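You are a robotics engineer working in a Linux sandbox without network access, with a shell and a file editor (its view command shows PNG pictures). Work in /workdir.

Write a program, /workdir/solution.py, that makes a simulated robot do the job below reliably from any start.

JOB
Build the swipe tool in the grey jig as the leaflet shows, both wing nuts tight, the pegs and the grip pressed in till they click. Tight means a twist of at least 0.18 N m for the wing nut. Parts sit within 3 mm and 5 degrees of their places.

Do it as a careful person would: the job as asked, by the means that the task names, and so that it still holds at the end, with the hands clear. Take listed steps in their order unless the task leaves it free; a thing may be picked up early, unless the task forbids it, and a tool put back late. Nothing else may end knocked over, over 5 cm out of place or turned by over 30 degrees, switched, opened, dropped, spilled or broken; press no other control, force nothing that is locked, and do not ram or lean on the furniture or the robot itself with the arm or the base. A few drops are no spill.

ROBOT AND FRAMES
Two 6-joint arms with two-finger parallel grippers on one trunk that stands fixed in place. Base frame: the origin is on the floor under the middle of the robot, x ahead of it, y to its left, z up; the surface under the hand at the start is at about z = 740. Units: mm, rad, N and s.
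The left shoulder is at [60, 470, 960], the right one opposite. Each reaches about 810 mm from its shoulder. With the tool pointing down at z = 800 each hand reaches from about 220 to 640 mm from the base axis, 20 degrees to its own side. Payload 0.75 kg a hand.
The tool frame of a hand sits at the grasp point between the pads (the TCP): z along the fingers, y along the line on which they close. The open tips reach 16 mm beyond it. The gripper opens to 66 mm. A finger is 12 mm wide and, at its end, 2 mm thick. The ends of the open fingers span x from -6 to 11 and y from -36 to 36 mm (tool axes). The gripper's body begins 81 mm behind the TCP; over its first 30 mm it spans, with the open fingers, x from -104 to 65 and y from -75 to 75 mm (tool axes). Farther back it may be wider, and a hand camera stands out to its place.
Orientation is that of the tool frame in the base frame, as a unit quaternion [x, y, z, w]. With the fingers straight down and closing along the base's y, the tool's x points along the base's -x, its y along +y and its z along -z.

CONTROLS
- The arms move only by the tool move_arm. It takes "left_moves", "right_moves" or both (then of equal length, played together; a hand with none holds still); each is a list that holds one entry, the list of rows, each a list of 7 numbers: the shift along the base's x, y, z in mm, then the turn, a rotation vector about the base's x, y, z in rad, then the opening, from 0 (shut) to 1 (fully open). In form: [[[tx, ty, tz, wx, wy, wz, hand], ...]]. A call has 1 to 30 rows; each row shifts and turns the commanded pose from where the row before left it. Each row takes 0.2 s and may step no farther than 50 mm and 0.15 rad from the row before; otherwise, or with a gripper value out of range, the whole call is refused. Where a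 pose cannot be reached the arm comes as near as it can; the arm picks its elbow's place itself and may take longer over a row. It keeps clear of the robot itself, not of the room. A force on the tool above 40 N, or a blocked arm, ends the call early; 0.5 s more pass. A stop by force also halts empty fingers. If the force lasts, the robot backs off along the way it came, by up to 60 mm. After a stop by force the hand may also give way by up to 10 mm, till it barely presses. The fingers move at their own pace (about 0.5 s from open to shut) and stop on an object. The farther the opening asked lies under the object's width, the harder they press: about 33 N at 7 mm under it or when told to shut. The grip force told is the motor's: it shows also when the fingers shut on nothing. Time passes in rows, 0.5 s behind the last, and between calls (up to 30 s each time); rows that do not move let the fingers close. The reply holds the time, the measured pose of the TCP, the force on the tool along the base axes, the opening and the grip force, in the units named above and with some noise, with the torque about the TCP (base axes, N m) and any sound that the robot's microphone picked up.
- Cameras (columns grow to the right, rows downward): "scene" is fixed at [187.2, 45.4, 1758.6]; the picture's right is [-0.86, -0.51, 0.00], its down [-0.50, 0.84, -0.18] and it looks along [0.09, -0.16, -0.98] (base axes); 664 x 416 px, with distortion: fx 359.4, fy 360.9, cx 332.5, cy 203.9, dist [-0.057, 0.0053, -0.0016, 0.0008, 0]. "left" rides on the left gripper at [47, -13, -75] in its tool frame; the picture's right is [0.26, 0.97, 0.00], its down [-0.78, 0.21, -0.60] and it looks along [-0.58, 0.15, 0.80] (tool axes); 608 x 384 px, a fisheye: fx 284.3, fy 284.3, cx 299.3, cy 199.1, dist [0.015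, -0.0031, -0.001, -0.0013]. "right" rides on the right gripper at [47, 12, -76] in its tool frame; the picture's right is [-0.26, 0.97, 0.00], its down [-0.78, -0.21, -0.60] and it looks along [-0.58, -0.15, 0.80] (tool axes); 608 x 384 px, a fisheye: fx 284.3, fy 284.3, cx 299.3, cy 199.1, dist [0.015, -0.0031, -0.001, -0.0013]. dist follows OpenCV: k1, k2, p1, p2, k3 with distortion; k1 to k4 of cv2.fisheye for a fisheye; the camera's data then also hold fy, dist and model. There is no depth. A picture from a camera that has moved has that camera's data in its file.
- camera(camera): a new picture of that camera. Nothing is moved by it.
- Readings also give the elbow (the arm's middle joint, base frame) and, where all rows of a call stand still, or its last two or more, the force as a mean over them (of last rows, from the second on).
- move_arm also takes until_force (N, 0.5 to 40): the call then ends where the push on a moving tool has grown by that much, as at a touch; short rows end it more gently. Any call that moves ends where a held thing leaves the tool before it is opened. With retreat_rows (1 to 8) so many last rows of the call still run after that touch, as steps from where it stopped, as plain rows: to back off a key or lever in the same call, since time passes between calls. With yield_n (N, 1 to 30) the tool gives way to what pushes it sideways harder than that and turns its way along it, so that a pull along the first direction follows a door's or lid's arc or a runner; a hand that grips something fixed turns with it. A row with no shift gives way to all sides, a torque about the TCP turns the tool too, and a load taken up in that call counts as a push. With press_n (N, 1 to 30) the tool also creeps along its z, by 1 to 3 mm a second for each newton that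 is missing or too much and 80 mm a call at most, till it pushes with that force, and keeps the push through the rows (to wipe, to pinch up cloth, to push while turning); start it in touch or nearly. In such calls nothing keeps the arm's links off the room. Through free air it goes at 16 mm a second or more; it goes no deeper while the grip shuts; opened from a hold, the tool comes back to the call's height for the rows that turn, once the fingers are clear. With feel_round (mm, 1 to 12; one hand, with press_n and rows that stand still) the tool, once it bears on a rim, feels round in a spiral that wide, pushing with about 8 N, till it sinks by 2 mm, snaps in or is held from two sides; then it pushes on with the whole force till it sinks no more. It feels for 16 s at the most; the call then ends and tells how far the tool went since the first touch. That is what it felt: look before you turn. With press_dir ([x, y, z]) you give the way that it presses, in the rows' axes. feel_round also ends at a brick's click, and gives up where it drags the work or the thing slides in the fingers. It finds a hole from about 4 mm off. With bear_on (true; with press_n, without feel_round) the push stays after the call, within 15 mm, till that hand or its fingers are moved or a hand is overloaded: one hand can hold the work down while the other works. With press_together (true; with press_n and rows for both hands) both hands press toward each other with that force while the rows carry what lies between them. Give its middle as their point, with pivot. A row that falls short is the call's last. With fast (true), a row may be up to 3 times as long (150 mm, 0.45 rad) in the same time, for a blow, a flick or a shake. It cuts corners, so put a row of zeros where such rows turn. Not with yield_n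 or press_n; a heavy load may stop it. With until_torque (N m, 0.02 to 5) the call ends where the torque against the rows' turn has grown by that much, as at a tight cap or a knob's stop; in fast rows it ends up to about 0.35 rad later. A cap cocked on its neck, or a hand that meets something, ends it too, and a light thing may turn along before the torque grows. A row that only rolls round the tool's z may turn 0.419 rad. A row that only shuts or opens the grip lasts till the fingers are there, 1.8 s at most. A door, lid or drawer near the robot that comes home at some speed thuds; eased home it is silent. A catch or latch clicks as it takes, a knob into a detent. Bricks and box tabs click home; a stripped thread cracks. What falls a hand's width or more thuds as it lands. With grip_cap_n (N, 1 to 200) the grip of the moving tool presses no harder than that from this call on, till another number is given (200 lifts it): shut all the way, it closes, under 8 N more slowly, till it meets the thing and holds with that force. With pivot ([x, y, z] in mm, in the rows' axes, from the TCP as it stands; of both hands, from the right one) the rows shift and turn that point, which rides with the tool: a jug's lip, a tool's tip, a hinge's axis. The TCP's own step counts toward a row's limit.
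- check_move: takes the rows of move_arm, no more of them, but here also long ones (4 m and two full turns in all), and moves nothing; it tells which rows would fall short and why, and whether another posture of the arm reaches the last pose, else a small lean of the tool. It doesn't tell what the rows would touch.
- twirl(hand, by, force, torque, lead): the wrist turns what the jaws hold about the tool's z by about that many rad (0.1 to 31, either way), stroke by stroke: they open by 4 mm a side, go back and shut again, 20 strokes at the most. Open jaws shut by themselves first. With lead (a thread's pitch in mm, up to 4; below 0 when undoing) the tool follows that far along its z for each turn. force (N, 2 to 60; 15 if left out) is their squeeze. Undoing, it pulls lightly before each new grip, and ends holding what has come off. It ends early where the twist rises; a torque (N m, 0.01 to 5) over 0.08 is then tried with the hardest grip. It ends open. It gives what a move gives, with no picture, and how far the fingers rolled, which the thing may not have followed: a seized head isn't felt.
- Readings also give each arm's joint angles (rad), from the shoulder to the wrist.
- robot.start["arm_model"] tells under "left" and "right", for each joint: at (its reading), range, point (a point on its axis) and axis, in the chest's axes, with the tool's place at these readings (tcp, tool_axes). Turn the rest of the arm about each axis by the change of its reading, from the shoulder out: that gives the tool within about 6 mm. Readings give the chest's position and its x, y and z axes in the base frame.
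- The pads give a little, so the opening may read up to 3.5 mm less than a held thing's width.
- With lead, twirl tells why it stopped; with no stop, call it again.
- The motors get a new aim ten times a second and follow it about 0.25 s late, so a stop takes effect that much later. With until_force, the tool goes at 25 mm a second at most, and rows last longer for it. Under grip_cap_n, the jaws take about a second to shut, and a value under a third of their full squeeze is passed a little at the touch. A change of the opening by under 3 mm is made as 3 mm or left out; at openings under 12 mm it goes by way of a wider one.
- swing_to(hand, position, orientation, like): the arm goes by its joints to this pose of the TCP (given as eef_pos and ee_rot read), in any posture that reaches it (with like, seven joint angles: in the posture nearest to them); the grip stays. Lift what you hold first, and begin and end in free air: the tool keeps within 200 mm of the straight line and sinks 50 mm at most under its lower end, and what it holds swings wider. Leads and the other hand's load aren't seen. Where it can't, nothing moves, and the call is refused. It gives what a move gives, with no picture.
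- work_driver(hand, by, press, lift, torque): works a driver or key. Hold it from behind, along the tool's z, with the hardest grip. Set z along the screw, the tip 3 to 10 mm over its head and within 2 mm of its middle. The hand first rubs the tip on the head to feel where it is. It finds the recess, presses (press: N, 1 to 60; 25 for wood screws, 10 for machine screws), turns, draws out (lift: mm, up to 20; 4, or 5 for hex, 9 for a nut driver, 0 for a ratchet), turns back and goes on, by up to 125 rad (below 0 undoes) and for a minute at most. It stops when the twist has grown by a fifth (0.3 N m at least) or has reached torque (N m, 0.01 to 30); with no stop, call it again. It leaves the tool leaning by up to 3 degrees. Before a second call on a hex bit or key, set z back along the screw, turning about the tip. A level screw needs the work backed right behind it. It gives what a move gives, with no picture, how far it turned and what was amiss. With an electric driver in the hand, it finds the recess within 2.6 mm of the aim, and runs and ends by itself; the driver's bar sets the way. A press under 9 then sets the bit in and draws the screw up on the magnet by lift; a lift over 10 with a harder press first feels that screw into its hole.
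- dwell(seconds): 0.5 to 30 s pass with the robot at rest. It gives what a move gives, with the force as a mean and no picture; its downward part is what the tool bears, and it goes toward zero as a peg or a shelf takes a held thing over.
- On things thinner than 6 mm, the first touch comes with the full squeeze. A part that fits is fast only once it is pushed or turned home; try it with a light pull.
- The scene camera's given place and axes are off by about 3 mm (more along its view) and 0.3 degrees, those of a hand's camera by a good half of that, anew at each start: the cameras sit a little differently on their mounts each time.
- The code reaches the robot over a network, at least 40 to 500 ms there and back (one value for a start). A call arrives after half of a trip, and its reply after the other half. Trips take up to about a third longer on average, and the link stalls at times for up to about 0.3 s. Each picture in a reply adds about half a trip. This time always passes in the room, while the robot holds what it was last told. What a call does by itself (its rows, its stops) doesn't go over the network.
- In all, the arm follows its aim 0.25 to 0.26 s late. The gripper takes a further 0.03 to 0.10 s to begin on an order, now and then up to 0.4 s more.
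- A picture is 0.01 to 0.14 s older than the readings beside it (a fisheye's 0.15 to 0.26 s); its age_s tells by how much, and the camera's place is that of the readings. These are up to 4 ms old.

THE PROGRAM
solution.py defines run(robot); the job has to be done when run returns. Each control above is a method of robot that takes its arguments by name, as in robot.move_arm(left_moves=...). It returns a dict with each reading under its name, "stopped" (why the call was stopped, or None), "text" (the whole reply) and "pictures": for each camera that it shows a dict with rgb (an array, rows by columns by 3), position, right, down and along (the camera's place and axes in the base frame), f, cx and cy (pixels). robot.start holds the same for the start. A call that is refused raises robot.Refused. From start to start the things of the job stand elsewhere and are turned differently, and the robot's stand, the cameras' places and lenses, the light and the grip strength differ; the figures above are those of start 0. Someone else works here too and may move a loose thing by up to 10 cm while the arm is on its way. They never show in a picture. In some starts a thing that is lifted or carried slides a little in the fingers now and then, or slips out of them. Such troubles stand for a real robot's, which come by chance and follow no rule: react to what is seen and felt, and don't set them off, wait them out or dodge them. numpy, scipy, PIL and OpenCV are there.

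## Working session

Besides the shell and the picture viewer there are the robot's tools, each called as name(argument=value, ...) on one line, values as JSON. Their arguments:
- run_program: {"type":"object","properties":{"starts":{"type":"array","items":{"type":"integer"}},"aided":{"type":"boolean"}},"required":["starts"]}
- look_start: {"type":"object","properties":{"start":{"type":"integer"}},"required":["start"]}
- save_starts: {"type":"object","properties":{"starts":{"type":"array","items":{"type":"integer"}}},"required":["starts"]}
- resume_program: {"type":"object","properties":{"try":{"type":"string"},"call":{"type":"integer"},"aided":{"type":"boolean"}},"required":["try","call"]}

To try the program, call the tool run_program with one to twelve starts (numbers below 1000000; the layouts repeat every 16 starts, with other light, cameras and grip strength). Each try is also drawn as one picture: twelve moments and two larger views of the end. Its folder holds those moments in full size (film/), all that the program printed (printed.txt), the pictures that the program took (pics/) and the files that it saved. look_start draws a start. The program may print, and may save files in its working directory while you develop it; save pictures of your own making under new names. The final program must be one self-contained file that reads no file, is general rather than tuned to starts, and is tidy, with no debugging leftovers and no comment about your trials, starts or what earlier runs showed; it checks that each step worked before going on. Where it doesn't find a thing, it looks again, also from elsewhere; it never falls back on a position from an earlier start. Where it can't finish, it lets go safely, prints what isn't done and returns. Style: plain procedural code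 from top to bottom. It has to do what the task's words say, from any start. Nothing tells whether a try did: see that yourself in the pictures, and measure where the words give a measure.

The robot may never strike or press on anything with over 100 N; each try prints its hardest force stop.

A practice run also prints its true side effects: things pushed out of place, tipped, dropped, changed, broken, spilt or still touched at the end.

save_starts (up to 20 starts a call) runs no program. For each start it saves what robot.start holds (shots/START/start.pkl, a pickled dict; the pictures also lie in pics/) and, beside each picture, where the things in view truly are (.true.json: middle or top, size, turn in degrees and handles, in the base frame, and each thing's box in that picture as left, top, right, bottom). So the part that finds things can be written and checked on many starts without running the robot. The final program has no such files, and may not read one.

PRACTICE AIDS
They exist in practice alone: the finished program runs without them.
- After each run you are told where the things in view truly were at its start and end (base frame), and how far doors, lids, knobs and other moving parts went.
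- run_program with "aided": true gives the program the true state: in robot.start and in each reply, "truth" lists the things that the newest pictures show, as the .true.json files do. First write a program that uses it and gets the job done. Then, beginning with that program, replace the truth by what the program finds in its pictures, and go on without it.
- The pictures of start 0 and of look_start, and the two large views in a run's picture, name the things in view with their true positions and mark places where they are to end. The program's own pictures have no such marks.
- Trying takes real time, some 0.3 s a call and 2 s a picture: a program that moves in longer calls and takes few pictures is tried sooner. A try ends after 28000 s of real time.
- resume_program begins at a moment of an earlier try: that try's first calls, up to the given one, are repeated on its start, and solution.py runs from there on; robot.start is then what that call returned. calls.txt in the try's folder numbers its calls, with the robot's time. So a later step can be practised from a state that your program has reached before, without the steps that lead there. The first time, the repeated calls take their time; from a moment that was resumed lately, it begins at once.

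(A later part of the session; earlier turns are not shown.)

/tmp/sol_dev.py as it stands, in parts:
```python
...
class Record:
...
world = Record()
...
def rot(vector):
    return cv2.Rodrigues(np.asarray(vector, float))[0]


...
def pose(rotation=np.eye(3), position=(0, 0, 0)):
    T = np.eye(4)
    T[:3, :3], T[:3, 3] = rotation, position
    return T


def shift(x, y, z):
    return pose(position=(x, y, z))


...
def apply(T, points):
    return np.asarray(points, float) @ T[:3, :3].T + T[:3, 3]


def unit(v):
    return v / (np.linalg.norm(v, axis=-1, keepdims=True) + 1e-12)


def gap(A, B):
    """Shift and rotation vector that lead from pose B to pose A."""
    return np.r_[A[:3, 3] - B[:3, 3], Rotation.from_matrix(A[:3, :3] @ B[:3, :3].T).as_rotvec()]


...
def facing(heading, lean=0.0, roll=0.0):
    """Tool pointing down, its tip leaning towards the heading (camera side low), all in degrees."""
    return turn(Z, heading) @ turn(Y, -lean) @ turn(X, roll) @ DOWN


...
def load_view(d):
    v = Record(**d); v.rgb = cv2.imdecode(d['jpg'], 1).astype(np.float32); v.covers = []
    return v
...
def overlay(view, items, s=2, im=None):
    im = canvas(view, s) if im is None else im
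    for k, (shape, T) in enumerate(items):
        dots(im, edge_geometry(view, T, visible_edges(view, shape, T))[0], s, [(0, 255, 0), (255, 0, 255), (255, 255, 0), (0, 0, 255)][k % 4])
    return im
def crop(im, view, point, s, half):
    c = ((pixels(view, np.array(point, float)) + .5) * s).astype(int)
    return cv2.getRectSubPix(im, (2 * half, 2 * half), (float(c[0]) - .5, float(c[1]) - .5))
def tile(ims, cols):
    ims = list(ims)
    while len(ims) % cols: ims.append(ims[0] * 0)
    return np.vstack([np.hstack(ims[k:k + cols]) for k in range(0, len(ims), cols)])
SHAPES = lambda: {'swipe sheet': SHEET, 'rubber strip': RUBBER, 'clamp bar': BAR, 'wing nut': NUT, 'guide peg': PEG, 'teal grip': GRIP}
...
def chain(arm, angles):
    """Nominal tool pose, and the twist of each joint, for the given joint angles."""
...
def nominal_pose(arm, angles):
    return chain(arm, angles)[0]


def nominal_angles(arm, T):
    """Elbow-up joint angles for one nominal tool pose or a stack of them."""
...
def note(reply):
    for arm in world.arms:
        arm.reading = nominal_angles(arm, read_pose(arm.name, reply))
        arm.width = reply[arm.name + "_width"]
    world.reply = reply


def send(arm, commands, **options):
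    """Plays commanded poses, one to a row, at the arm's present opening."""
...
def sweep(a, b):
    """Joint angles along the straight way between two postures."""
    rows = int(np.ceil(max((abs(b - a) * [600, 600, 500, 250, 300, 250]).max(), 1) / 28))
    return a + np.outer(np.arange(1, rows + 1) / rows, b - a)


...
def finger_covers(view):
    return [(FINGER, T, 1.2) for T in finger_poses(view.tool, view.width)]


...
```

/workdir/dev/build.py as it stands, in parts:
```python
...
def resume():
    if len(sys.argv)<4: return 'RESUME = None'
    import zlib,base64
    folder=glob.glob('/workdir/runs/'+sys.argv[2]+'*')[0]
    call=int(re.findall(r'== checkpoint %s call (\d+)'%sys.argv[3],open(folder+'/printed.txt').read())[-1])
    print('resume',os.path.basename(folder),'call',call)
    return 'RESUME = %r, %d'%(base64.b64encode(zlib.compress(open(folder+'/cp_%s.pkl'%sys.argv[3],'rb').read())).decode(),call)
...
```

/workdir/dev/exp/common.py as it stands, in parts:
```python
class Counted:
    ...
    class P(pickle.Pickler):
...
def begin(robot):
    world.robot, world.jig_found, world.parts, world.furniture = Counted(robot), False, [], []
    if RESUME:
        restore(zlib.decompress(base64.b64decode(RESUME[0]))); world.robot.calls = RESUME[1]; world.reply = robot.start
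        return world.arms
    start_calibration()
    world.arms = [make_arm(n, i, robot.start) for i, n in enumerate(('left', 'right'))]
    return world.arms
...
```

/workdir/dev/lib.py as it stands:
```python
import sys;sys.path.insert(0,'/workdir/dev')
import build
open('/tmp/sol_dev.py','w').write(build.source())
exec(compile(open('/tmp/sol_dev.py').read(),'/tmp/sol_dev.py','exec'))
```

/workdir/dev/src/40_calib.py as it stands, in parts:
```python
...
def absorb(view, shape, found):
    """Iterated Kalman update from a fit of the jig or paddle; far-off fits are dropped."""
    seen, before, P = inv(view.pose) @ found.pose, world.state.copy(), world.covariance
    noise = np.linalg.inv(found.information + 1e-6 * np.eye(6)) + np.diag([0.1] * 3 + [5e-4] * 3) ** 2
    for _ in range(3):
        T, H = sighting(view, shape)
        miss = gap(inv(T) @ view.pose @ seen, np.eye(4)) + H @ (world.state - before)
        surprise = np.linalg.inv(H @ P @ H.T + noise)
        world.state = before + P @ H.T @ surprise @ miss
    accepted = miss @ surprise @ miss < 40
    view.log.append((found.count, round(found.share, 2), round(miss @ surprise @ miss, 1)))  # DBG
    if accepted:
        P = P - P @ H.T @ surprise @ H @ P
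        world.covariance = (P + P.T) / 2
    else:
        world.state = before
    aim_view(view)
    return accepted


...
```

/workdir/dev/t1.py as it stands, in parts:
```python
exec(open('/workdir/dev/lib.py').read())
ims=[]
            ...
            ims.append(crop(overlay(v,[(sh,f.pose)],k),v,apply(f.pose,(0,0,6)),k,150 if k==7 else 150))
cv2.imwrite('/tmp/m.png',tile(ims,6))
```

```bash
cd /workdir; sed -i 's/view.log.append((found.count, round(found.share, 2), round(miss @ surprise @ miss, 1)))/view.log.append((int(found.count), round(float(found.share), 2), round(float(miss @ surprise @ miss), 1)))/' dev/src/40_calib.py; sed 's/np.int64//g; s/np.float64//g' runs/009_start0/printed.txt | head -80
cat > dev/show.py <<'E'
import sys,glob
exec(open('/workdir/dev/lib.py').read())
L=pickle.load(open(glob.glob('/workdir/runs/'+sys.argv[1]+'*')[0]+'/log.pkl','rb'))
V=L['views']
if len(sys.argv)==2:
    print(' '.join(f"{k}:{v['name'][0]}/{v['tag']}" for k,v in enumerate(V)));sys.exit()
ks=eval('np.r_['+sys.argv[2]+']'); s=float(sys.argv[3]) if len(sys.argv)>3 else 1; half=int(sys.argv[4]) if len(sys.argv)>4 else 0
world.parts=[];ims=[]
for k in ks:
    v=load_view(V[k]); v.covers=finger_covers(v); fits=V[k].get('fits',[])
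    im=overlay(v,[(SHAPES()[n],T) for n,T in fits],s)
    if half:
        p=apply(v.paddle,eval(sys.argv[5])) if len(sys.argv)>5 else apply(fits[0][1],(0,0,6)) if fits else apply(v.paddle,(0,0,15))
        im=crop(im,v,p,s,half)
    cv2.putText(im,f"{k} {v.name[0]} {v.tag}",(4,16),0,.55,(0,255,255),1,cv2.LINE_AA); ims.append(im)
cv2.imwrite('/tmp/m.png',tile(ims,max(1,min(len(ims),1850//ims[0].shape[1]))))
E
python3 dev/show.py 009
```

```text
   refine swipe sheet 301 0.82 [ 0.11 -0.5  -0.79 -0.32 -0.91  0.47]
sheet (-90, 50) 0.31714952751444603 1.8389433391040209 0.036183542300607385
   picked swipe sheet err 0.95 width 55.5 grip 9.0
   in hand 107 0.89 [ 0.05 -0.02  0.07 -0.06  1.33 -0.2 ] []
   truth swipe sheet [-67.5 297.   36. ] 3.0 0 {'foot_top_z': [795.0, 797.0]}
   in hand 105 0.88 [-0.04 -0.36 -0.17 -0.04 -0.4   0.26] [((55), (1.0), (1.9)), ((28), (0.74), (0.5))]
   in hand 105 0.87 [-0.17 -0.15 -0.04 -0.05 -0.19 -0.07] [((61), (0.98), (0.7)), ((32), (0.82), (1.4))]
== checkpoint sheet_over call 69 t=167.3
   in hand 103 0.85 [-0.03 -0.06 -0.03 -0.04 -0.08 -0.02] [((46), (0.75), (3.1))]
  over 0.67 [-0.99 -0.32 27.49  0.5   0.03 -0.59]
  down [-0.68  1.46 18.4   0.32  0.4  -0.16] [-9.8  8.8  2.4]
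   in hand 85 0.89 [ 0.38  0.23  0.26  0.02  0.59 -0.03] [((63), (0.93), (4.5))]
  seen [-0.73  0.78 18.9   0.42  0.96 -0.2 ]
  low [0.62 0.52 6.99 0.06 0.36 0.15] [-7.9  8.1  4.1]
   in hand 72 0.92 [ 0.2  -0.05 -0.03 -0.1   0.03  0.21] [((58), (0.89), (4.3))]
   truth swipe sheet [15.5  0.   9. ] -90.0 0 {'foot_top_z': [767.0, 770.0]}
   truth swipe paddle [-68.5   0.    8. ] -90.0 0 {'foot_top_z': [752.0, 785.0]}
   truth swipe sheet [15.5  0.   2. ] -90.0 12 {'foot_top_z': [755.0, 768.0]}
   truth swipe paddle [-68.5   0.    8. ] -90.0 0 {'foot_top_z': [752.0, 785.0]}
== checkpoint sheet_on call 88 t=188.1
   refine rubber strip 223 0.71 [ 0.37 -0.97 -0.73 -0.11 -0.7   0.53]
rubber (-90, 45) 11.11314125337086 4.8792644954068916 1.6345115990066734
   picked rubber strip err 0.84 width 19.2 grip 12.2
   in hand 56 0.71 [-0.01  0.79 -1.15 -0.14 -0.33 -0.28] [((32), (0.89), (0.1))]
   truth rubber strip [-66.5 235.   35. ] 2.0 0 {'foot_top_z': [793.0, 797.0]}
   in hand 46 0.57 [-0.14  1.11  0.75  0.5   0.68 -0.01] [((96), (1.0), (1.6)), ((38), (0.88), (2.7))]
   in hand 41 0.5 [-0.49  0.29  0.21  0.09 -0.5   0.45] [((102), (0.97), (17.7)), ((29), (0.85), (3.8))]
== checkpoint rubber_over call 112 t=238.2
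   in hand 50 0.6 [-0.25  0.37  0.34  0.09 -0.24  0.08] [((99), (0.98), (20.8)), ((30), (0.86), (4.6))]
  over 0.95 [-0.58 -0.89 27.61  0.42 -0.11  0.18]
  down [ 0.54 -0.7  25.13 -0.22  0.18  0.27] [-7.9  8.8  1.6]
   in hand 53 0.63 [-0.47 -0.17  0.62  0.06 -0.31 -0.43] [((92), (0.94), (34.3)), ((30), (0.86), (13.5))]
  seen [-0.36 -1.84 26.21 -0.11 -0.38 -0.35]
   in hand 49 0.58 [-0.05  0.04  0.03 -0.04 -0.29 -0.02] [((96), (0.98), (1.4)), ((31), (0.86), (0.3))]
  over 0.48 [-0.4  -0.7  27.93  0.31 -0.14  0.16]
  down [ 0.16 -1.27 25.32 -0.17 -0.04 -0.1 ] [-9.4  9.8  2.5]
   in hand 53 0.63 [-0.11  0.33  0.22  0.04  0.27  0.13] [((94), (0.97), (3.6)), ((30), (0.86), (2.0))]
  seen [-0.25 -1.44 25.96  0.    0.18 -0.03]
   in hand 50 0.6 [-0.    0.21  0.01  0.21  0.45  0.12] [((97), (0.98), (3.2)), ((31), (0.86), (0.4))]
  over 1.3 [-0.02 -1.09 29.03  0.39  0.58 -0.18]
  down [ 2.29 -0.76 25.51 -0.32 -0.06 -0.04] [0.2 0.7 1.1]
   in hand 45 0.54 [-0.53  1.57  0.74  1.31 -0.17  0.75] [((94), (0.99), (2.3)), ((30), (0.86), (0.1))]
  seen [ 1.38 -0.16 26.54  1.08 -0.28  0.66]
   in hand 47 0.57 [ 1.18 -1.91 -1.45 -0.49  0.74 -0.28] [((78), (1.0), (12.3)), ((31), (0.86), (2.2))]
  over 0.59 [-0.05 -2.65 25.96 -0.05  0.73 -0.43]
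  down [ 0.84 -1.17 25.46 -0.55 -0.26  0.3 ] [ 9.4 -7.5 -0.1]
   in hand 50 0.6 [-0.72  0.81  0.85  0.24 -0.2  -0.08] [((96), (0.98), (9.1)), ((31), (0.86), (5.6))]
  seen [ 0.03 -1.14 26.24 -0.15 -0.47  0.14]
   in hand 50 0.6 [ 0.02 -0.46 -0.07  0.17 -0.02 -0.34] [((98), (0.99), (22.6)), ((32), (0.86), (0.9))]
  over 0.59 [-0.72 -0.64 27.47  0.2  -0.17  0.02]
  down [-0.23 -0.44 25.55 -0.32  0.13  0.17] [0.  0.3 1. ]
   in hand 49 0.58 [ 0.17 -0.28 -0.13  0.28  0.13 -0.06] [((96), (0.97), (10.1)), ((32), (0.86), (0.1))]
  seen [-0.5  -1.74 25.62  0.08  0.16 -0.11]
   in hand 39 0.46 [-0.21  2.93  1.12  1.47 -0.31  0.23] [((68), (0.69), (26.0))]
  over 0.55 [-1.37  1.24 28.36  1.98 -0.09 -0.21]
  down [ 0.74 -1.72 26.74 -0.23 -0.32 -0.23] [ 0.8 -0.6 -0.4]
   in hand 47 0.56 [-0.08 -0.47 -0.17  1.17  0.04 -0.06] [((95), (0.98), (15.5)), ((34), (0.87), (2.3))]
  seen [ 0.16 -3.04 26.38  1.03 -0.38 -0.34]
  low [ 1.98 -5.23 25.28 -1.42 -0.64  0.05] [0.2 1.3 6.9]
   in hand 48 0.58 [-0.46 -0.64 -0.13  1.96  0.39  0.1 ] [((92), (0.96), (5.0))]
   truth rubber strip [  2.5 -10.   27. ] -91.0 0 {'foot_top_z': [785.0, 788.0]}
   truth swipe paddle [-67.5  -1.    9. ] -90.0 0 {'foot_top_z': [752.0, 785.0]}
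   truth rubber strip [ 17.5 -10.    4. ] -90.0 162 {'foot_top_z': [759.0, 769.0]}
   truth swipe paddle [-67.5   0.    8. ] -90.0 0 {'foot_top_z': [752.0, 785.0]}
== checkpoint rubber_on call 180 t=318.0
   refine clamp bar 285 0.89 [ 0.82  0.28 -1.19  0.06 -2.51  0.38]
bar (-90, 45) 11.104920993174417 5.3233826247664 2.564762979523252
   picked clamp bar err 0.59 width 21.0 grip 22.7
   in hand 73 0.85 [-0.11 -0.   -0.29  0.03  1.46  0.33] [((48), (0.92), (0.4))]
   truth clamp bar [-63.5 183.   38. ] 2.0 0 {'foot_top_z': [794.0, 801.0]}
   in hand 75 0.93 [-0.01  0.    0.01 -0.03  0.13 -0.06] [((110), (1.0), (2.6)), ((37), (0.88), (0.4))]
   in hand 75 0.93 [ 0.01 -0.03 -0.02 -0.02  0.17 -0.03] [((105), (0.98), (3.9))]
== checkpoint bar_over call 203 t=365.7
   in hand 78 0.96 [-0.07  0.04  0.03 -0.03 -0.57 -0.08] [((100), (0.97), (7.3))]
  over 1.59 [-0.54 -0.35 26.47 -0.24 -0.55  0.03]
  down [-0.47  0.05 20.23 -0.09  0.12  0.  ] [ 1.1  0.1 -0.6]
   in hand 55 0.65 [ 0.06  1.04  0.39  0.14 -3.82 -0.82] [((98), (0.96), (5.4))]
  seen [-0.72  0.29 20.95  0.21 -3.76 -0.86]
  low [ 0.01  0.4  12.46 -0.11  0.02 -0.16] [ 1.9  0.  -0.3]
   in hand 45 0.82 [ 0.14 -1.42 -0.71 -0.54  1.86  0.65] [((88), (0.93), (1.6))]
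0:l/sheet 1:l/sheet 2:l/sheet 3:l/sheet 4:l/sheet 5:l/sheet 6:l/sheet 7:l/sheet 8:l/sheet 9:r/sheet 10:l/sheet 11:r/sheet 12:r/sheet 13:l/rubber 14:l/rubber 15:l/rubber 16:l/rubber 17:l/rubber 18:l/rubber 19:l/rubber 20:l/rubber 21:l/rubber 22:r/rubber 23:l/rubber 24:l/rubber 25:r/rubber 26:l/rubber 27:l/rubber 28:r/rubber 29:l/rubber 30:l/rubber 31:r/rubber 32:l/rubber 33:l/rubber 34:r/rubber 35:l/rubber 36:l/rubber 37:r/rubber 38:l/rubber 39:r/rubber 40:r/rubber 41:l/bar 42:l/bar 43:l/bar 44:l/bar 45:l/bar 46:l/bar 47:l/bar 48:l/bar 49:l/bar 50:r/bar 51:l/bar 52:r/bar 53:r/bar
```

```bash
cd /workdir; rm -f /tmp/m.png; python3 dev/show.py 009 4,6,8,9,11,12,16,19,21,22,47,50 1
```

```text
(no output)
```

View /tmp/m.png

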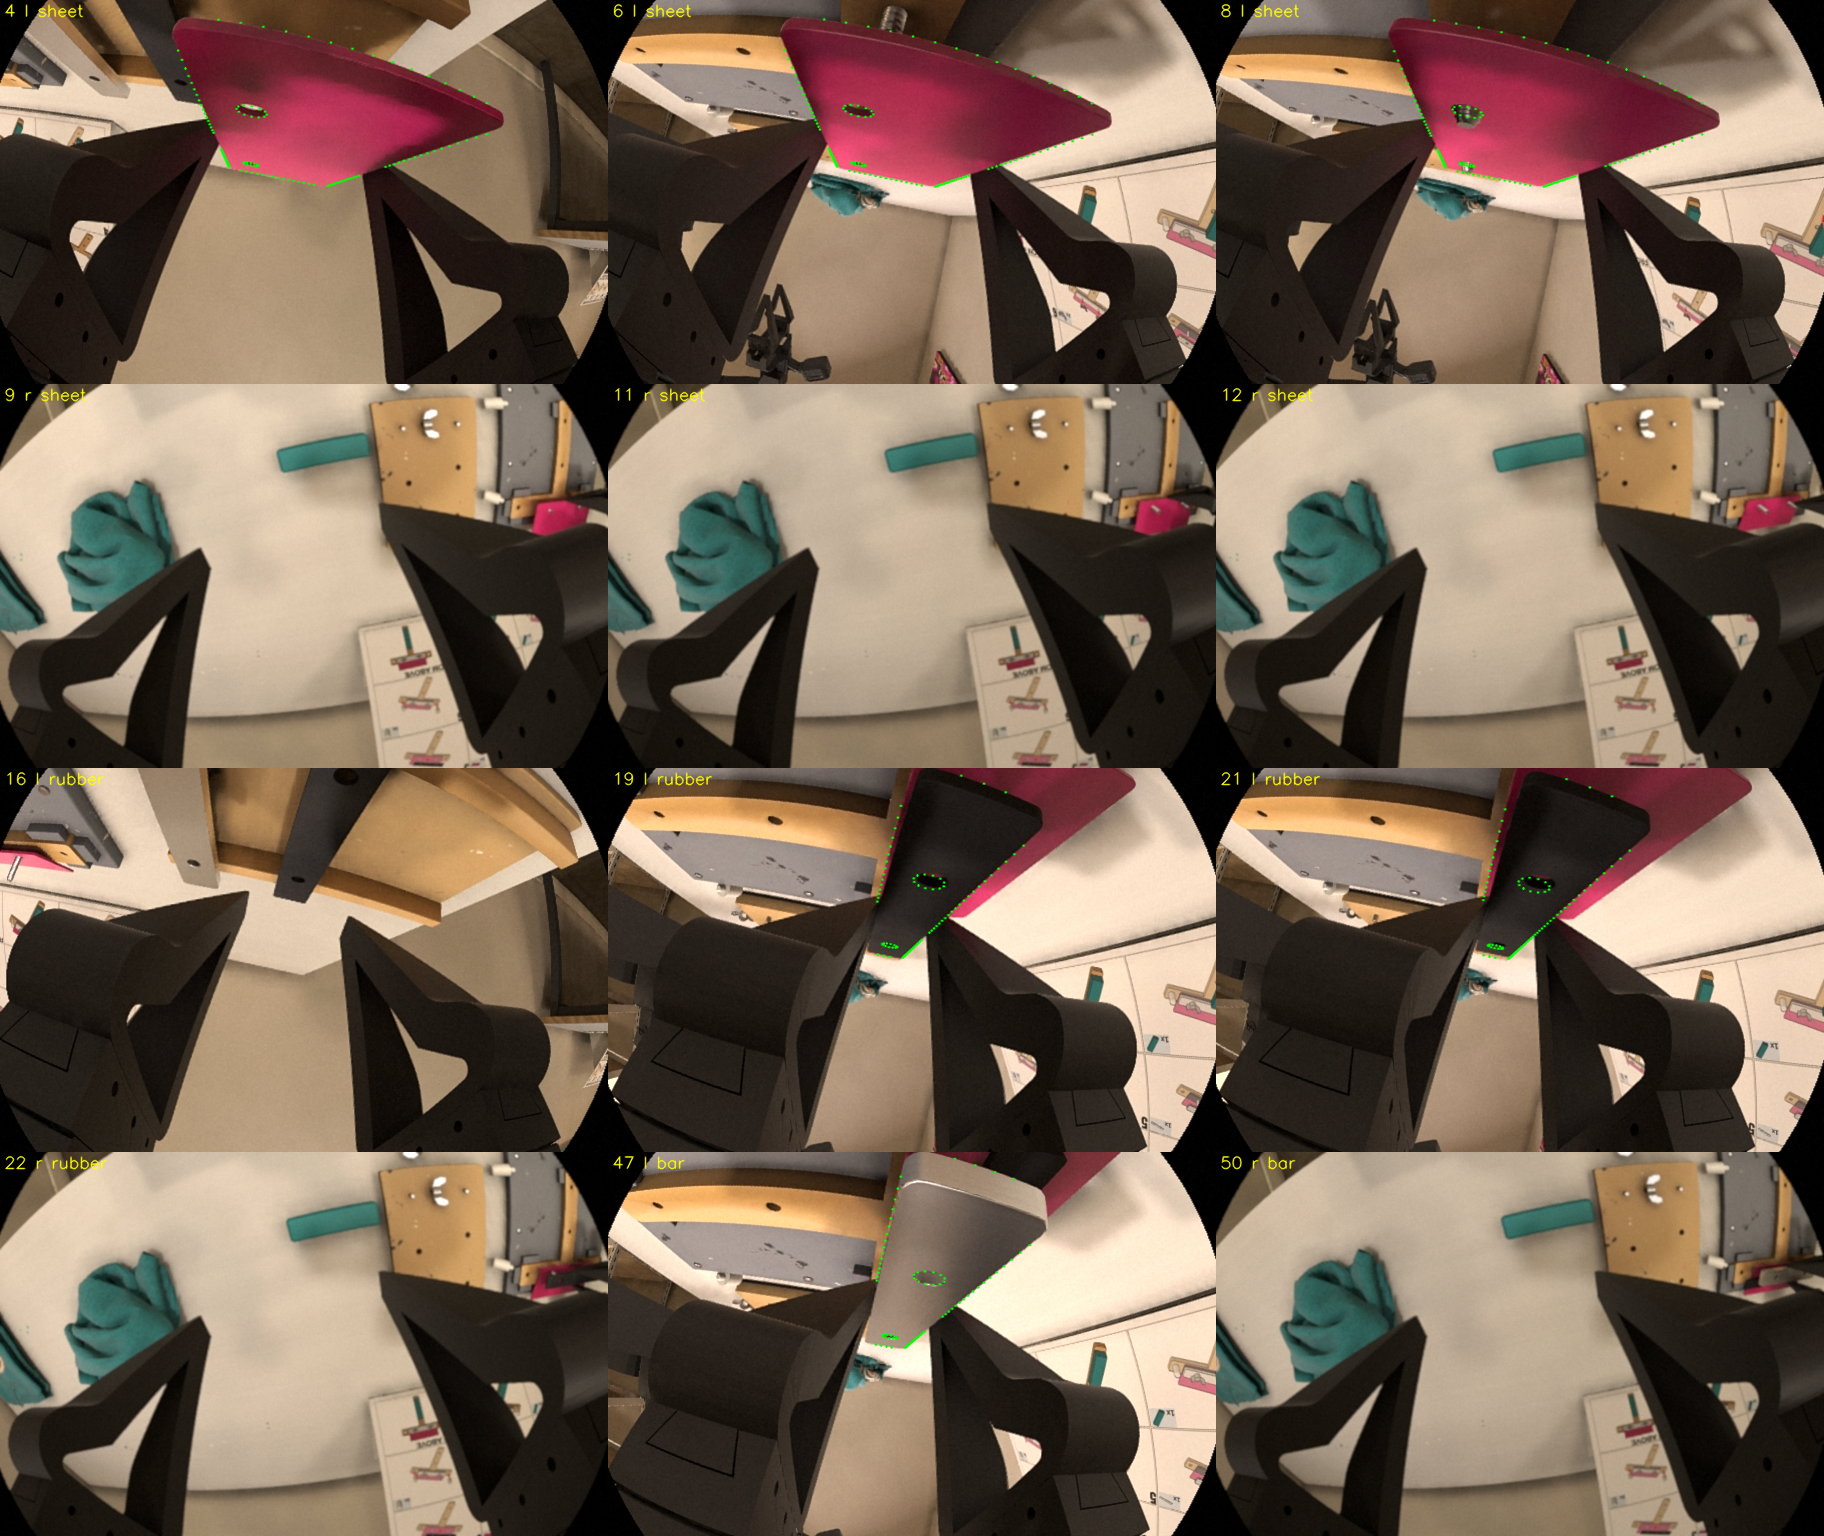

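```bash
cd /workdir; rm -f /tmp/m.png; python3 - <<'E'
import glob
exec(open('/workdir/dev/lib.py').read())
L=pickle.load(open('/workdir/runs/009_start0/log.pkl','rb'));V=L['views']
ims=[]
for k in (17,19,21,8,47,49):
    v=load_view(V[k]); v.covers=finger_covers(v); v.rgb=255*(v.rgb/255)**.6
    im=overlay(v,[(SHAPES()[n],T) for n,T in V[k]['fits']],3)
    ims.append(im[:660,620:1340] if k!=8 else im[:660,480:1200])
cv2.imwrite('/tmp/m.png',tile(ims,3)[::1,::1])
E
```

```text
(no output)
```

View /tmp/m.png

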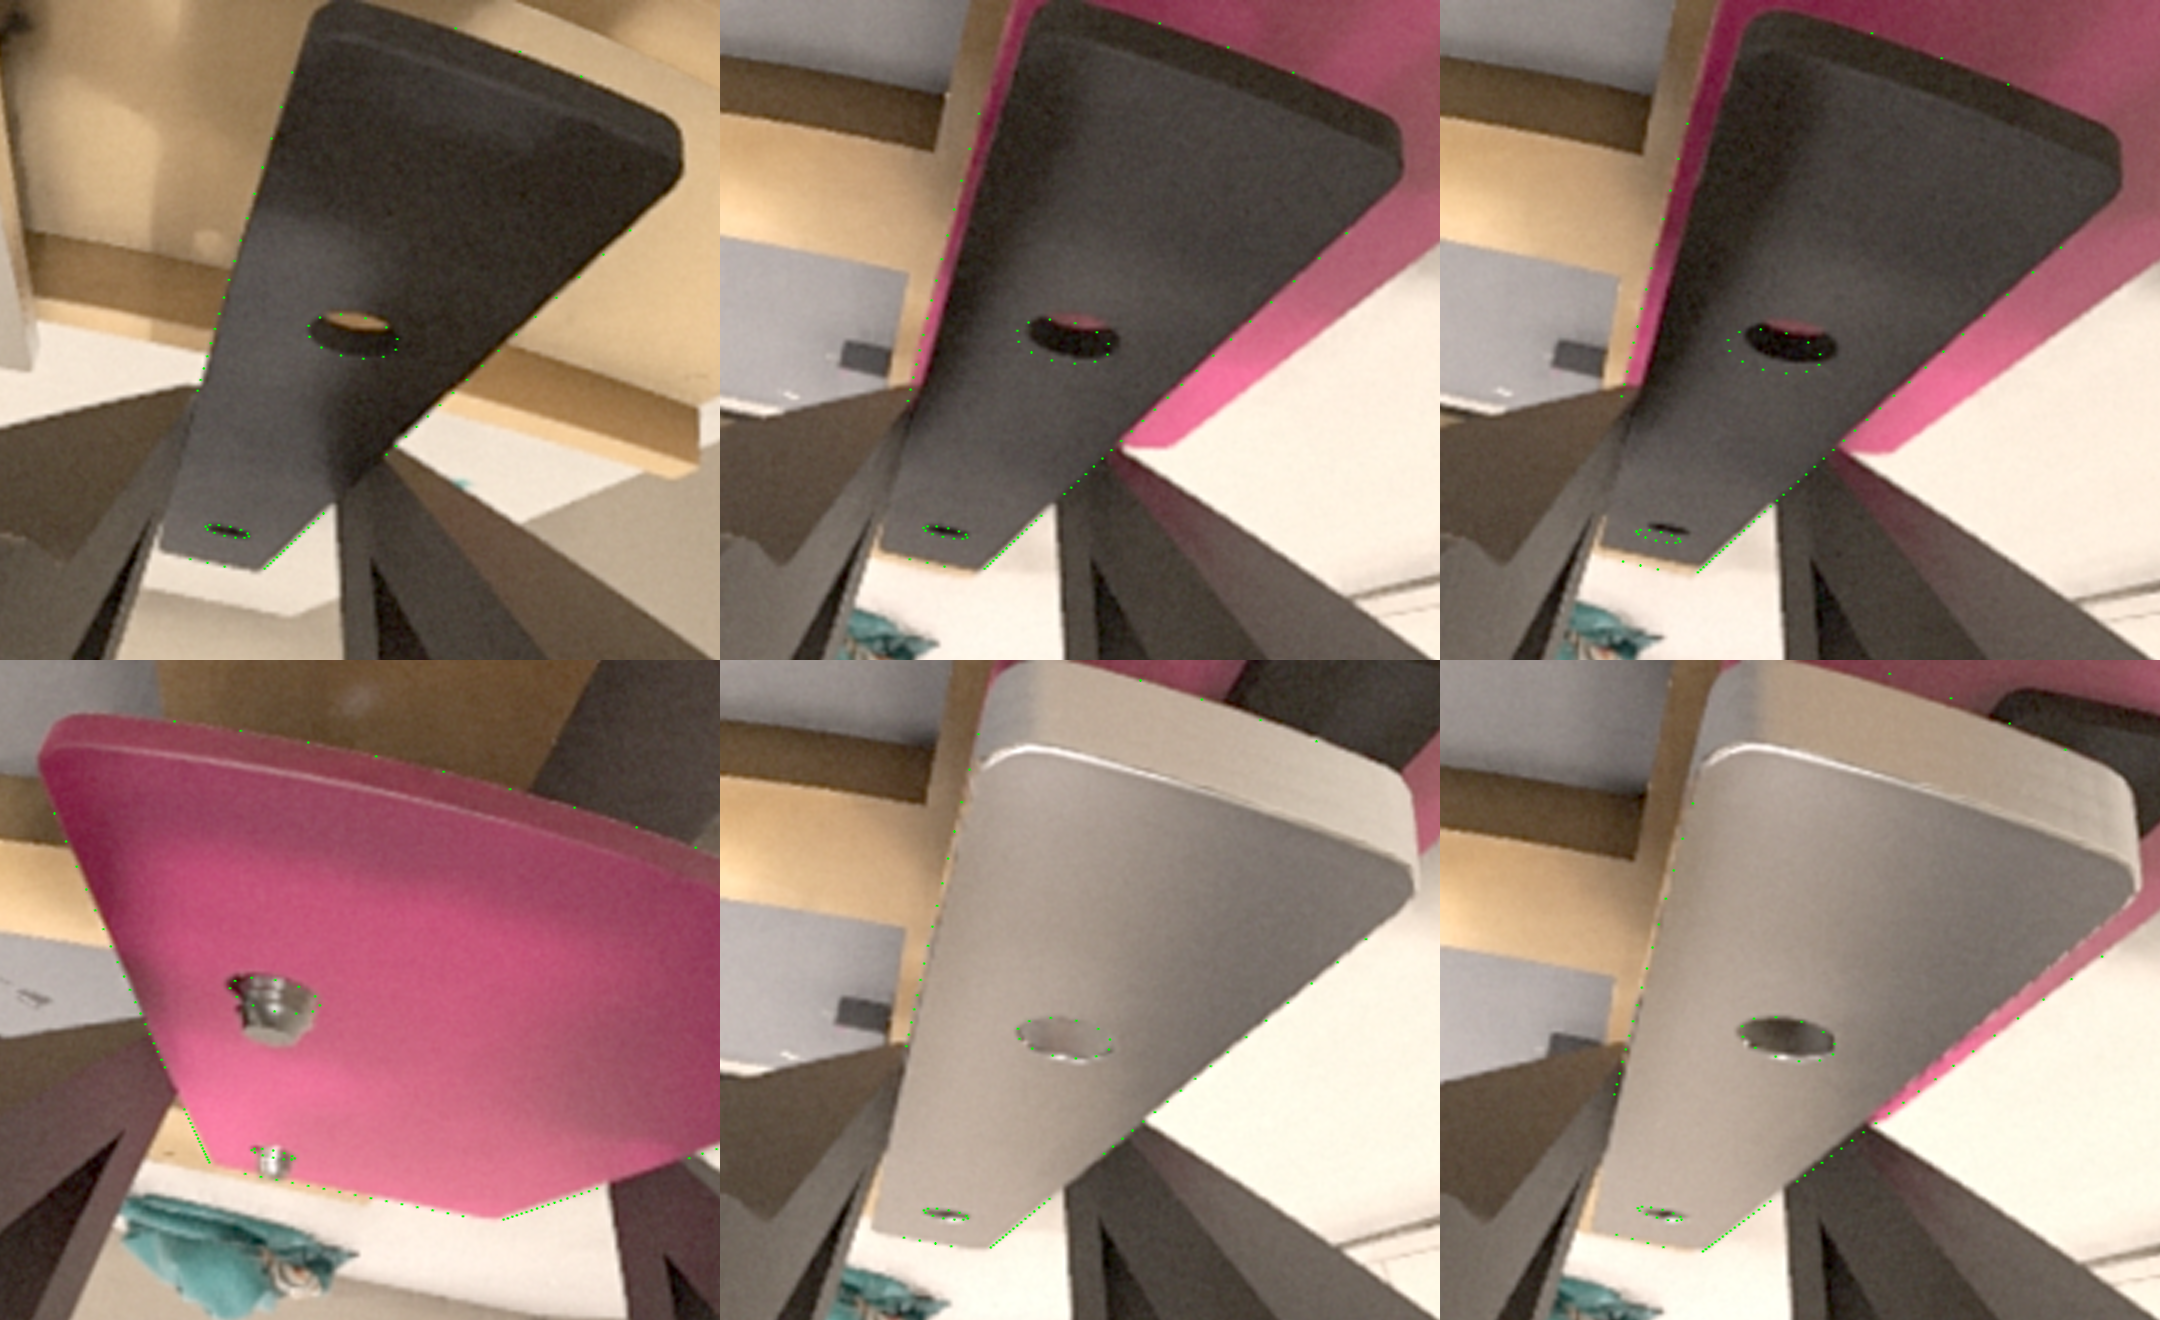

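```bash
cd /workdir/dev; cat > t2.py <<'E'
exec(open('/workdir/dev/lib.py').read())
import glob
np.set_printoptions(precision=1)
for f in sorted(glob.glob('../runs/*/log.pkl')):
    L=pickle.load(open(f,'rb'))
    if 'trace' not in L or not L['trace'] or 'aim' not in L['trace'][0]: continue
    for a in L['arms']:
        arm=Record(**a); T=[t for t in L['trace'] if t['arm']==arm.name]
        rows=[]
        for p,t in zip(T,T[1:]):
            tr=t['reading']-p['reading']
            if t['reply']['stopped'] or abs(tr).max()<.1 or len(t['rows'])<5: continue
            new=int(f.split('/')[2][:3])>=8
            cmd=nominal_angles(arm,t['command'])
            lag=cmd-t['reading']
            if new:
                if abs(cmd-t['aim']-p['droop']).max()>1e-6: continue
                lag=lag+t['way']*p['play']
            if abs(lag).max()>.09: continue
            Tt,tw=chain(arm,t['reading']); q=t['reading']
            wrist=Tt[:3,3]-arm.hand*Tt[:3,2]; elbow=arm.shoulder+arm.upper*np.array([np.cos(q[0])*np.sin(q[1]),np.sin(q[0])*np.sin(q[1]),np.cos(q[1])])
            G=np.array([(tw[:3]+np.cross(tw[3:].T,P).T)[2]*(np.arange(6)<n) for P,n in ((elbow,2),(wrist,3),(Tt[:3,3],6),(apply(Tt,(100,0,-200)),6))])
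            G[3]-=G[1]; G[2]-=G[1]
            rows.append((lag,t['way'],abs(tr)>.03,G))
        if len(rows)<12: continue
        lag,way,ok,G=map(np.array,zip(*rows))
        print(f.split('/')[2],arm.name,len(rows))
        for j in range(6):
            feats=[way[:,j]]+([] if j==0 else [G[:,k,j]/300 for k in range(4) if abs(G[:,k,j]).max()>1e-6 and not (k==3 and j<3)])
            A=np.array(feats).T[ok[:,j]]; y=lag[ok[:,j],j]*1e3
            c=np.linalg.lstsq(A,y,rcond=None)[0]; A0=np.c_[A[:,0],A[:,0]*0+1]; c0=np.linalg.lstsq(A0,y,rcond=None)[0]
            print('   j',j+1,len(y),'const',c0,'rms %.1f'%np.std(y-A0@c0),' grav',c,'rms %.1f'%np.sqrt(np.mean((y-A@c)**2)))
E
python3 t2.py
```

```text
006_start0 left 15
   j 1 15 const [3.6 2.4] rms 2.3  grav [2.9] rms 3.2
   j 2 11 const [  9.4 -18.6] rms 7.1  grav [12.   7.9  9.3  8.7] rms 3.6
   j 3 13 const [8.4 4.2] rms 6.8  grav [ 8.9 -6.3  4.9] rms 6.6
   j 4 13 const [11.9 -2.6] rms 11.6  grav [ 5.  56.3 -4.5] rms 9.1
   j 5 13 const [-0.9 -7.9] rms 8.4  grav [  5.7  19.  -28.9] rms 7.2
   j 6 15 const [10.7 -0.9] rms 10.6  grav [ 10.2 -21.2] rms 10.5
006_start0 right 27
   j 1 12 const [2.6 0.4] rms 2.6  grav [2.5] rms 2.7
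   j 2 8 const [  9.5 -21.3] rms 4.7  grav [12.7  9.5 10.8  3.1] rms 1.9
   j 3 12 const [ 4.2 -0.4] rms 5.2  grav [  2.6   4.4 -21.8] rms 3.8
   j 4 12 const [4.4 0.8] rms 3.9  grav [ 3.2 25.1 25.5] rms 2.2
   j 5 12 const [ 4.5 -1.3] rms 5.7  grav [ 4.4 14.2 -3.2] rms 5.1
   j 6 26 const [3.8 0.8] rms 5.6  grav [  3.8 -50.1] rms 5.1
009_start0 left 14
   j 1 9 const [ 2.  -0.3] rms 1.3  grav [2.1] rms 1.3
   j 2 12 const [ 12.8 -21.4] rms 7.0  grav [14.5 -0.8 14.5 -0.6] rms 4.0
   j 3 9 const [5.8 0.6] rms 3.2  grav [  6.2   6.7 -24.5] rms 2.6
   j 4 14 const [ 2.9 -0.2] rms 6.4  grav [ 1.9 19.7 -5.1] rms 3.4
   j 5 7 const [-2.1 -3.9] rms 2.2  grav [ -4.5 -40.2 -60.6] rms 2.9
   j 6 14 const [3.7 0.6] rms 6.6  grav [  3.6 -64.4] rms 6.5
```

```bash
cd /workdir/dev; cat > exp/e10.py <<'E'
@guarded
def run(robot):
    left, arm = begin(robot)
    np.set_printoptions(precision=1)
    def raw(rows):
        r = robot.move_arm(right_moves=[[[*map(float, s), 1.] for s in rows]]); note(r)
        for s in rows: arm.command = pose(rot(np.array(s[3:], float)) @ arm.command[:3, :3], arm.command[:3, 3] + s[:3])
        return np.r_[gap(nominal_pose(arm, arm.reading), arm.command) * [1, 1, 1, 1e3, 1e3, 1e3], (arm.reading - nominal_angles(arm, arm.command)) * 1e3]
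    def to(q):
        for a in sweep(nominal_angles(arm, arm.command), q)[None]: send(arm, [nominal_pose(arm, b) for b in a] + [nominal_pose(arm, q)] * 2)
    def report(tag, R):
        R = np.array(R)[3:]; k = np.arange(len(R)); A = np.c_[k * 0 + 1, k, k * k]; res = R - A @ np.linalg.lstsq(A, R, rcond=None)[0]
        sd = res.std(0) * np.sqrt(len(R) / (len(R) - 3))
        print(tag, 'pos', np.round(sd[:3] * 100), 'rot', sd[3:6], 'joints', sd[6:], 'mean', R.mean(0)[6:])
    q0 = nominal_angles(arm, pose(facing(25, 25), (420, -250, 900)))
    z = [0] * 6
    for s in (.004, .012, .03):
        for sign in (1, -1):
            d = sign * s * np.array([1, .5, -1, 1, .7, 1]) * (.5 if s > .02 else 1) * [1, 1, 1, 1 + (s > .02), 1 + (s > .02), 1 + (s > .02)]
            q = q0 - 9 * d; to(q - 5 * d - .04 * np.sign(d) * [.3, 1, .5, .3, .3, .3]); to(q); R = []
            for k in range(18):
                q = q + d; R.append(raw([gap(nominal_pose(arm, q), arm.command), z]))
            report(f'joint {s * sign}', R)
    for tag, d, eps, tail in (('trans1', 1, 0, []), ('trans4', 4, 0, []), ('trans4 1e-9', 4, 1e-9, []), ('trans4 1e-4', 4, 1e-4, []), ('trans4 1e-3', 4, 1e-3, []), ('trans4 3e-3', 4, 3e-3, []), ('trans10', 10, 0, []), ('trans4 tail1e-9', 4, 0, [[1e-9] * 6])):
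        v = d * unit(np.array([-.8, .6, -.6])); T0 = shift(*(-9 * v)) @ nominal_pose(arm, q0)
        to(nominal_angles(arm, shift(*(-30 * unit(v))) @ T0)); to(nominal_angles(arm, T0))
        report(tag, [raw([[*v, 0, eps, 0], *tail, z]) for k in range(18)])
    for n, last in ((4, 1), (4, .1)):
        d = .02 * np.array([1, .5, -1, 2, 1.4, 2]); R = []
        for k in range(14):
            to(q0 - 3 * d); P = [nominal_pose(arm, q0 - d * f) for f in (3, 2, last, 0)]
            R.append(raw([gap(b, a) for a, b in zip(P, P[1:])] + [z]))
        report(f'repeat last {last}', R)
E
python3 build.py e10
```

```text
1057 lines
```

run_program(starts=[0,3], aided=true)

```text
start 0: the program ran to its end; ended at 407 s after 336 calls; force stops 0; side effects: none; picture: runs/010_start0/film.png
truly, at the start (base frame, mm): swipe sheet middle [378.0, 221.0, 761.0], turned 2.0 degrees; rubber strip middle [380.0, 161.0, 761.0], turned 2.0 degrees; clamp bar middle [383.0, 108.0, 763.0], turned 2.0 degrees; wing nut middle [328.0, -292.0, 761.0], turned -179.0 degrees; wing nut middle [277.0, -307.0, 747.0], turned -32.0 degrees; guide peg middle [307.0, -197.0, 751.0], turned -95.0 degrees; guide peg middle [429.0, -197.0, 751.0], turned -105.0 degrees; teal grip middle [343.0, -410.0, 751.0], turned 0.0 degrees; parts block middle [390.0, -290.0, 750.0], turned -90.0 degrees; swipe paddle middle [378.0, -75.0, 768.0], turned -90.0 degrees; strip rest middle [380.0, 171.0, 750.0], turned -88.0 degrees; leaflet middle [719.0, -195.0, 873.0], turned -90.0 degrees
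truly, at the end (base frame, mm): swipe sheet middle [378.0, 221.0, 761.0], turned 2.0 degrees; rubber strip middle [380.0, 161.0, 761.0], turned 2.0 degrees; clamp bar middle [383.0, 108.0, 763.0], turned 2.0 degrees; wing nut middle [328.0, -292.0, 761.0], turned -179.0 degrees; wing nut middle [277.0, -307.0, 747.0], turned -32.0 degrees; guide peg middle [307.0, -197.0, 751.0], turned -95.0 degrees; guide peg middle [429.0, -197.0, 751.0], turned -105.0 degrees; teal grip middle [343.0, -410.0, 751.0], turned 0.0 degrees; parts block middle [390.0, -290.0, 750.0], turned -90.0 degrees; swipe paddle middle [378.0, -75.0, 768.0], turned -90.0 degrees; leaflet middle [719.0, -195.0, 873.0], turned -90.0 degrees; strip rest middle [380.0, 171.0, 750.0], turned -88.0 degrees
joint 0.004 pos [23. 40. 29.] rot [1.3 2.6 2.2] joints [1.5 1.2 2.2 4.1 3.1 5.4] mean [-1.5 11.7  7.1 -3.7 -2.6  1.5]
joint -0.004 pos [49. 23. 35.] rot [1.8 2.  2.4] joints [1.4 1.  2.5 4.4 3.  4.8] mean [  2.8  33.7 -10.1   0.8   7.1   3.6]
joint 0.012 pos [33. 38. 31.] rot [1.9 2.4 2.7] joints [1.6 1.6 2.3 4.2 3.4 5.1] mean [-0.8 11.6  6.6 -3.3 -0.5  1.8]
joint -0.012 pos [28. 40. 39.] rot [2.6 1.9 2. ] joints [2.3 1.2 2.2 6.  3.7 7.1] mean [ 3.3 32.5 -7.8 -0.   5.8  3.3]
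joint 0.03 pos [26. 30. 37.] rot [1.7 2.7 1.8] joints [1.5 1.5 2.7 4.7 3.5 5.3] mean [-1.  10.8  7.3 -5.6 -1.2 -0. ]
joint -0.03 pos [28. 33. 27.] rot [3.2 1.9 2.9] joints [1.7 1.  1.8 8.7 2.2 8.1] mean [  3.4  33.6 -10.4   1.5   9.9   4.9]
trans1 pos [21. 29. 24.] rot [0.3 1.4 0.9] joints [0.9 0.4 1.1 1.5 1.7 2. ] mean [-1.  11.9 -6.2 -4.8  4.1  6.1]
trans4 pos [25. 31. 41.] rot [1.1 1.6 1.1] joints [0.5 1.  1.  2.7 1.5 3.2] mean [ -1.   16.7 -12.2  -4.1  10.5   5.7]
trans4 1e-9 pos [48. 34. 52.] rot [1.1 1.  1. ] joints [1.5 1.1 1.5 2.3 1.3 3.1] mean [-2.1 23.2 -9.9  2.2 -0.9 -0.4]
trans4 1e-4 pos [32. 38. 62.] rot [1.3 1.6 1.5] joints [1.3 1.6 1.4 2.6 1.9 4. ] mean [ -1.2  27.7 -14.6   1.5   1.1  -2.5]
trans4 1e-3 pos [38. 34. 39.] rot [1.8 1.6 1.2] joints [1.7 0.9 1.4 4.5 1.9 4.2] mean [ -1.8  32.2 -18.4   1.3   1.4  -1.6]
trans4 3e-3 pos [71. 55. 72.] rot [2.3 2.2 2.1] joints [2.7 1.2 2.6 6.4 2.8 7.5] mean [  0.1  34.3 -20.8  -2.4  -0.4   3.4]
trans10 pos [ 43.  38. 120.] rot [2.1 2.4 0.9] joints [1.  2.8 1.5 2.  1.3 2.4] mean [ -2.4  42.9 -24.5   9.9   3.3 -11.2]
trans4 tail1e-9 pos [35. 21. 44.] rot [1.1 1.2 1.3] joints [0.7 0.8 1.6 2.5 1.8 3.3] mean [  0.8  42.3 -22.8  -7.    3.6   9.8]
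repeat last 1 pos [33. 34. 43.] rot [3.  2.2 2.9] joints [1.7 1.  1.3 5.9 2.1 5.1] mean [  2.2  36.5 -10.5  -8.8  -9.    4.7]
repeat last 0.1 pos [54. 51. 31.] rot [2.2 2.7 2.6] joints [1.6 1.8 2.3 5.6 2.7 6.4] mean [  2.4  43.1 -16.5  -8.1 -11.7   2.4]

start 3: the program ran to its end; ended at 455 s after 336 calls; force stops 0; side effects: none; picture: runs/010_start3/film.png
truly, at the start (base frame, mm): swipe sheet middle [483.0, 240.0, 761.0], turned 4.0 degrees; rubber strip middle [488.0, 180.0, 761.0], turned 4.0 degrees; clamp bar middle [492.0, 127.0, 763.0], turned 4.0 degrees; wing nut middle [322.0, -236.0, 747.0], turned -84.0 degrees; wing nut middle [425.0, -373.0, 747.0], turned -155.0 degrees; guide peg middle [597.0, -205.0, 747.0], turned -14.0 degrees; guide peg middle [296.0, -293.0, 747.0], turned -52.0 degrees; teal grip middle [293.0, -75.0, 751.0], turned 165.0 degrees; swipe paddle middle [428.0, -25.0, 768.0], turned -90.0 degrees; strip rest middle [487.0, 190.0, 750.0], turned -86.0 degrees; parts block middle [440.0, -240.0, 750.0], turned -90.0 degrees; leaflet middle [704.0, 46.0, 873.0], turned -87.0 degrees
truly, at the end (base frame, mm): swipe sheet middle [483.0, 240.0, 761.0], turned 4.0 degrees; rubber strip middle [488.0, 180.0, 761.0], turned 4.0 degrees; clamp bar middle [492.0, 127.0, 763.0], turned 4.0 degrees; wing nut middle [322.0, -236.0, 747.0], turned -84.0 degrees; wing nut middle [425.0, -373.0, 747.0], turned -155.0 degrees; guide peg middle [597.0, -205.0, 747.0], turned -14.0 degrees; guide peg middle [296.0, -293.0, 747.0], turned -52.0 degrees; teal grip middle [293.0, -75.0, 751.0], turned 165.0 degrees; parts block middle [440.0, -240.0, 750.0], turned -90.0 degrees; swipe paddle middle [428.0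, -25.0, 768.0], turned -90.0 degrees; strip rest middle [487.0, 190.0, 750.0], turned -86.0 degrees; leaflet middle [704.0, 46.0, 873.0], turned -87.0 degrees; teal t-shirt middle [453.0, -670.0, 770.0], its own corners (two of the hem, then the upper outer ends) [[376.0, -649.0, 742.0], [442.0, -699.0, 745.0], [441.0, -756.0, 741.0], [398.0, -581.0, 741.0]], the middle of its top edge [552.0, -695.0, 749.0], 17% lying open
joint 0.004 pos [45. 40. 25.] rot [1.9 2.6 3. ] joints [2.  1.7 2.7 4.  3.6 5.9] mean [-3.3 10.4  8.7  0.2 -2.  -2.8]
joint -0.004 pos [36. 53. 36.] rot [2.  2.7 2.9] joints [1.8 1.5 2.6 4.9 3.7 5.7] mean [ 2.7 32.3 -9.2  3.1  6.4 -0.4]
joint 0.012 pos [45. 46. 26.] rot [2.5 2.8 2.2] joints [1.5 1.6 2.4 4.2 3.9 4.4] mean [-3.  10.   7.7  0.   0.5 -2.5]
joint -0.012 pos [56. 54. 44.] rot [2.2 2.5 2.4] joints [1.6 2.  3.8 4.2 4.  4.1] mean [ 3.6 30.5 -8.4  3.6  7.2  1.3]
joint 0.03 pos [47. 69. 60.] rot [2.4 2.1 3.2] joints [2.2 1.5 1.8 4.6 2.8 6.7] mean [-3.1 10.9  6.7 -0.1  0.4 -4.5]
joint -0.03 pos [37. 61. 37.] rot [2.3 2.2 3.3] joints [1.7 1.6 1.9 4.1 3.5 6.3] mean [ 3.5 30.  -9.   4.2  9.6 -0.5]
trans1 pos [44. 36. 36.] rot [0.8 1.5 1. ] joints [1.2 0.5 1.1 1.4 1.8 1.8] mean [-4.9 14.4 -7.3  7.2  6.4 -9.6]
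trans4 pos [35. 40. 52.] rot [1.1 1.2 1. ] joints [1.2 0.7 1.4 2.3 2.  3. ] mean [ -2.5  19.  -12.   -1.5   9.9   1.4]
trans4 1e-9 pos [21. 41. 30.] rot [1.1 1.1 1.1] joints [1.2 0.6 1.2 2.6 1.7 3.2] mean [ -4.7  24.4 -15.    9.7   7.6 -12.6]
trans4 1e-4 pos [43. 36. 31.] rot [0.9 1.5 0.8] joints [1.2 0.5 1.4 1.4 2.  2.3] mean [ -3.1  28.2 -15.4   2.9   1.1  -3.7]
trans4 1e-3 pos [50. 39. 59.] rot [1.4 1.7 1.7] joints [1.2 1.1 1.8 4.4 2.3 5.1] mean [ -0.8  31.  -19.   -2.1   1.3   2.6]
trans4 3e-3 pos [36. 66. 69.] rot [2.  2.  2.2] joints [1.8 1.2 2.6 3.8 3.9 5. ] mean [ -1.9  33.2 -19.5   1.4  -0.7  -1.3]
trans10 pos [ 39.  41. 108.] rot [1.8 2.3 1. ] joints [1.4 2.8 1.2 1.9 1.7 2.7] mean [ -2.4  40.7 -23.    6.4   5.5  -7.4]
trans4 tail1e-9 pos [46. 29. 45.] rot [1.  1.1 0.9] joints [1.1 0.4 1.6 2.3 1.6 3.1] mean [ -1.2  42.  -22.   -0.5   3.    1. ]
repeat last 1 pos [61. 40. 53.] rot [2.7 2.  2.1] joints [1.9 2.  4.  4.9 4.7 4.9] mean [ -0.4  35.  -10.1  -5.3  -5.    0.6]
repeat last 0.1 pos [91. 49. 55.] rot [2.8 2.1 2.3] joints [2.6 2.3 3.8 7.6 3.9 8.7] mean [ -0.7  39.6 -12.3  -9.1  -8.3   1.4]
```

```bash
cd /workdir/dev; cat > exp/e11.py <<'E'
@guarded
def run(robot):
    left, arm = begin(robot)
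    np.set_printoptions(precision=1)
    def raw(rows):
        r = robot.move_arm(right_moves=[[[*map(float, s), 1.] for s in rows]]); note(r)
        for s in rows: arm.command = pose(rot(np.array(s[3:], float)) @ arm.command[:3, :3], arm.command[:3, 3] + s[:3])
        return gap(nominal_pose(arm, arm.reading), arm.command) * [1, 1, 1, 1e3, 1e3, 1e3]
    z = [0] * 6
    raw([[8, 0, -12, 0, 0, 0]] * 10)
    def probe():
        return np.mean([raw([[0, -10, 20, 0, 0, 0]] * 2 + [z] + [[0, 10, -20, 0, 0, 0]] * 2 + [z] * 2) for k in range(2)], 0)
    last = probe(); print(last, probe())
    for step in ([.04, 0, 0, 0, 0, 0], [.14, 0, 0, 0, 0, 0], [-.46, 0, 0, 0, 0, 0], [0, 0, .004, 0, 0, 0], [0, 0, 0, 0, 0, .00004], [0, 0, 0, 0, 0, .0004], [0, 0, 0, 0, 0, -.0014], [0, 0, 0, 0, 0, .0046]):
        for k in range(2): raw([step] * 30)
        now = probe(); print(step, 'x60 -> extra', now - last); last = now
    for k in range(3):
        for n in range(10): raw([[-2, 2, -2, 0, 0, 0], z])
        raw([[20, -20, 20, 0, 0, 0], z]); now = probe(); print('calls', now - last); last = now
    for k in range(3):
        for n in range(3): robot.dwell(seconds=10)
        now = probe(); print('dwell', now - last); last = now
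E
python3 build.py e11
```

```text
1046 lines
```

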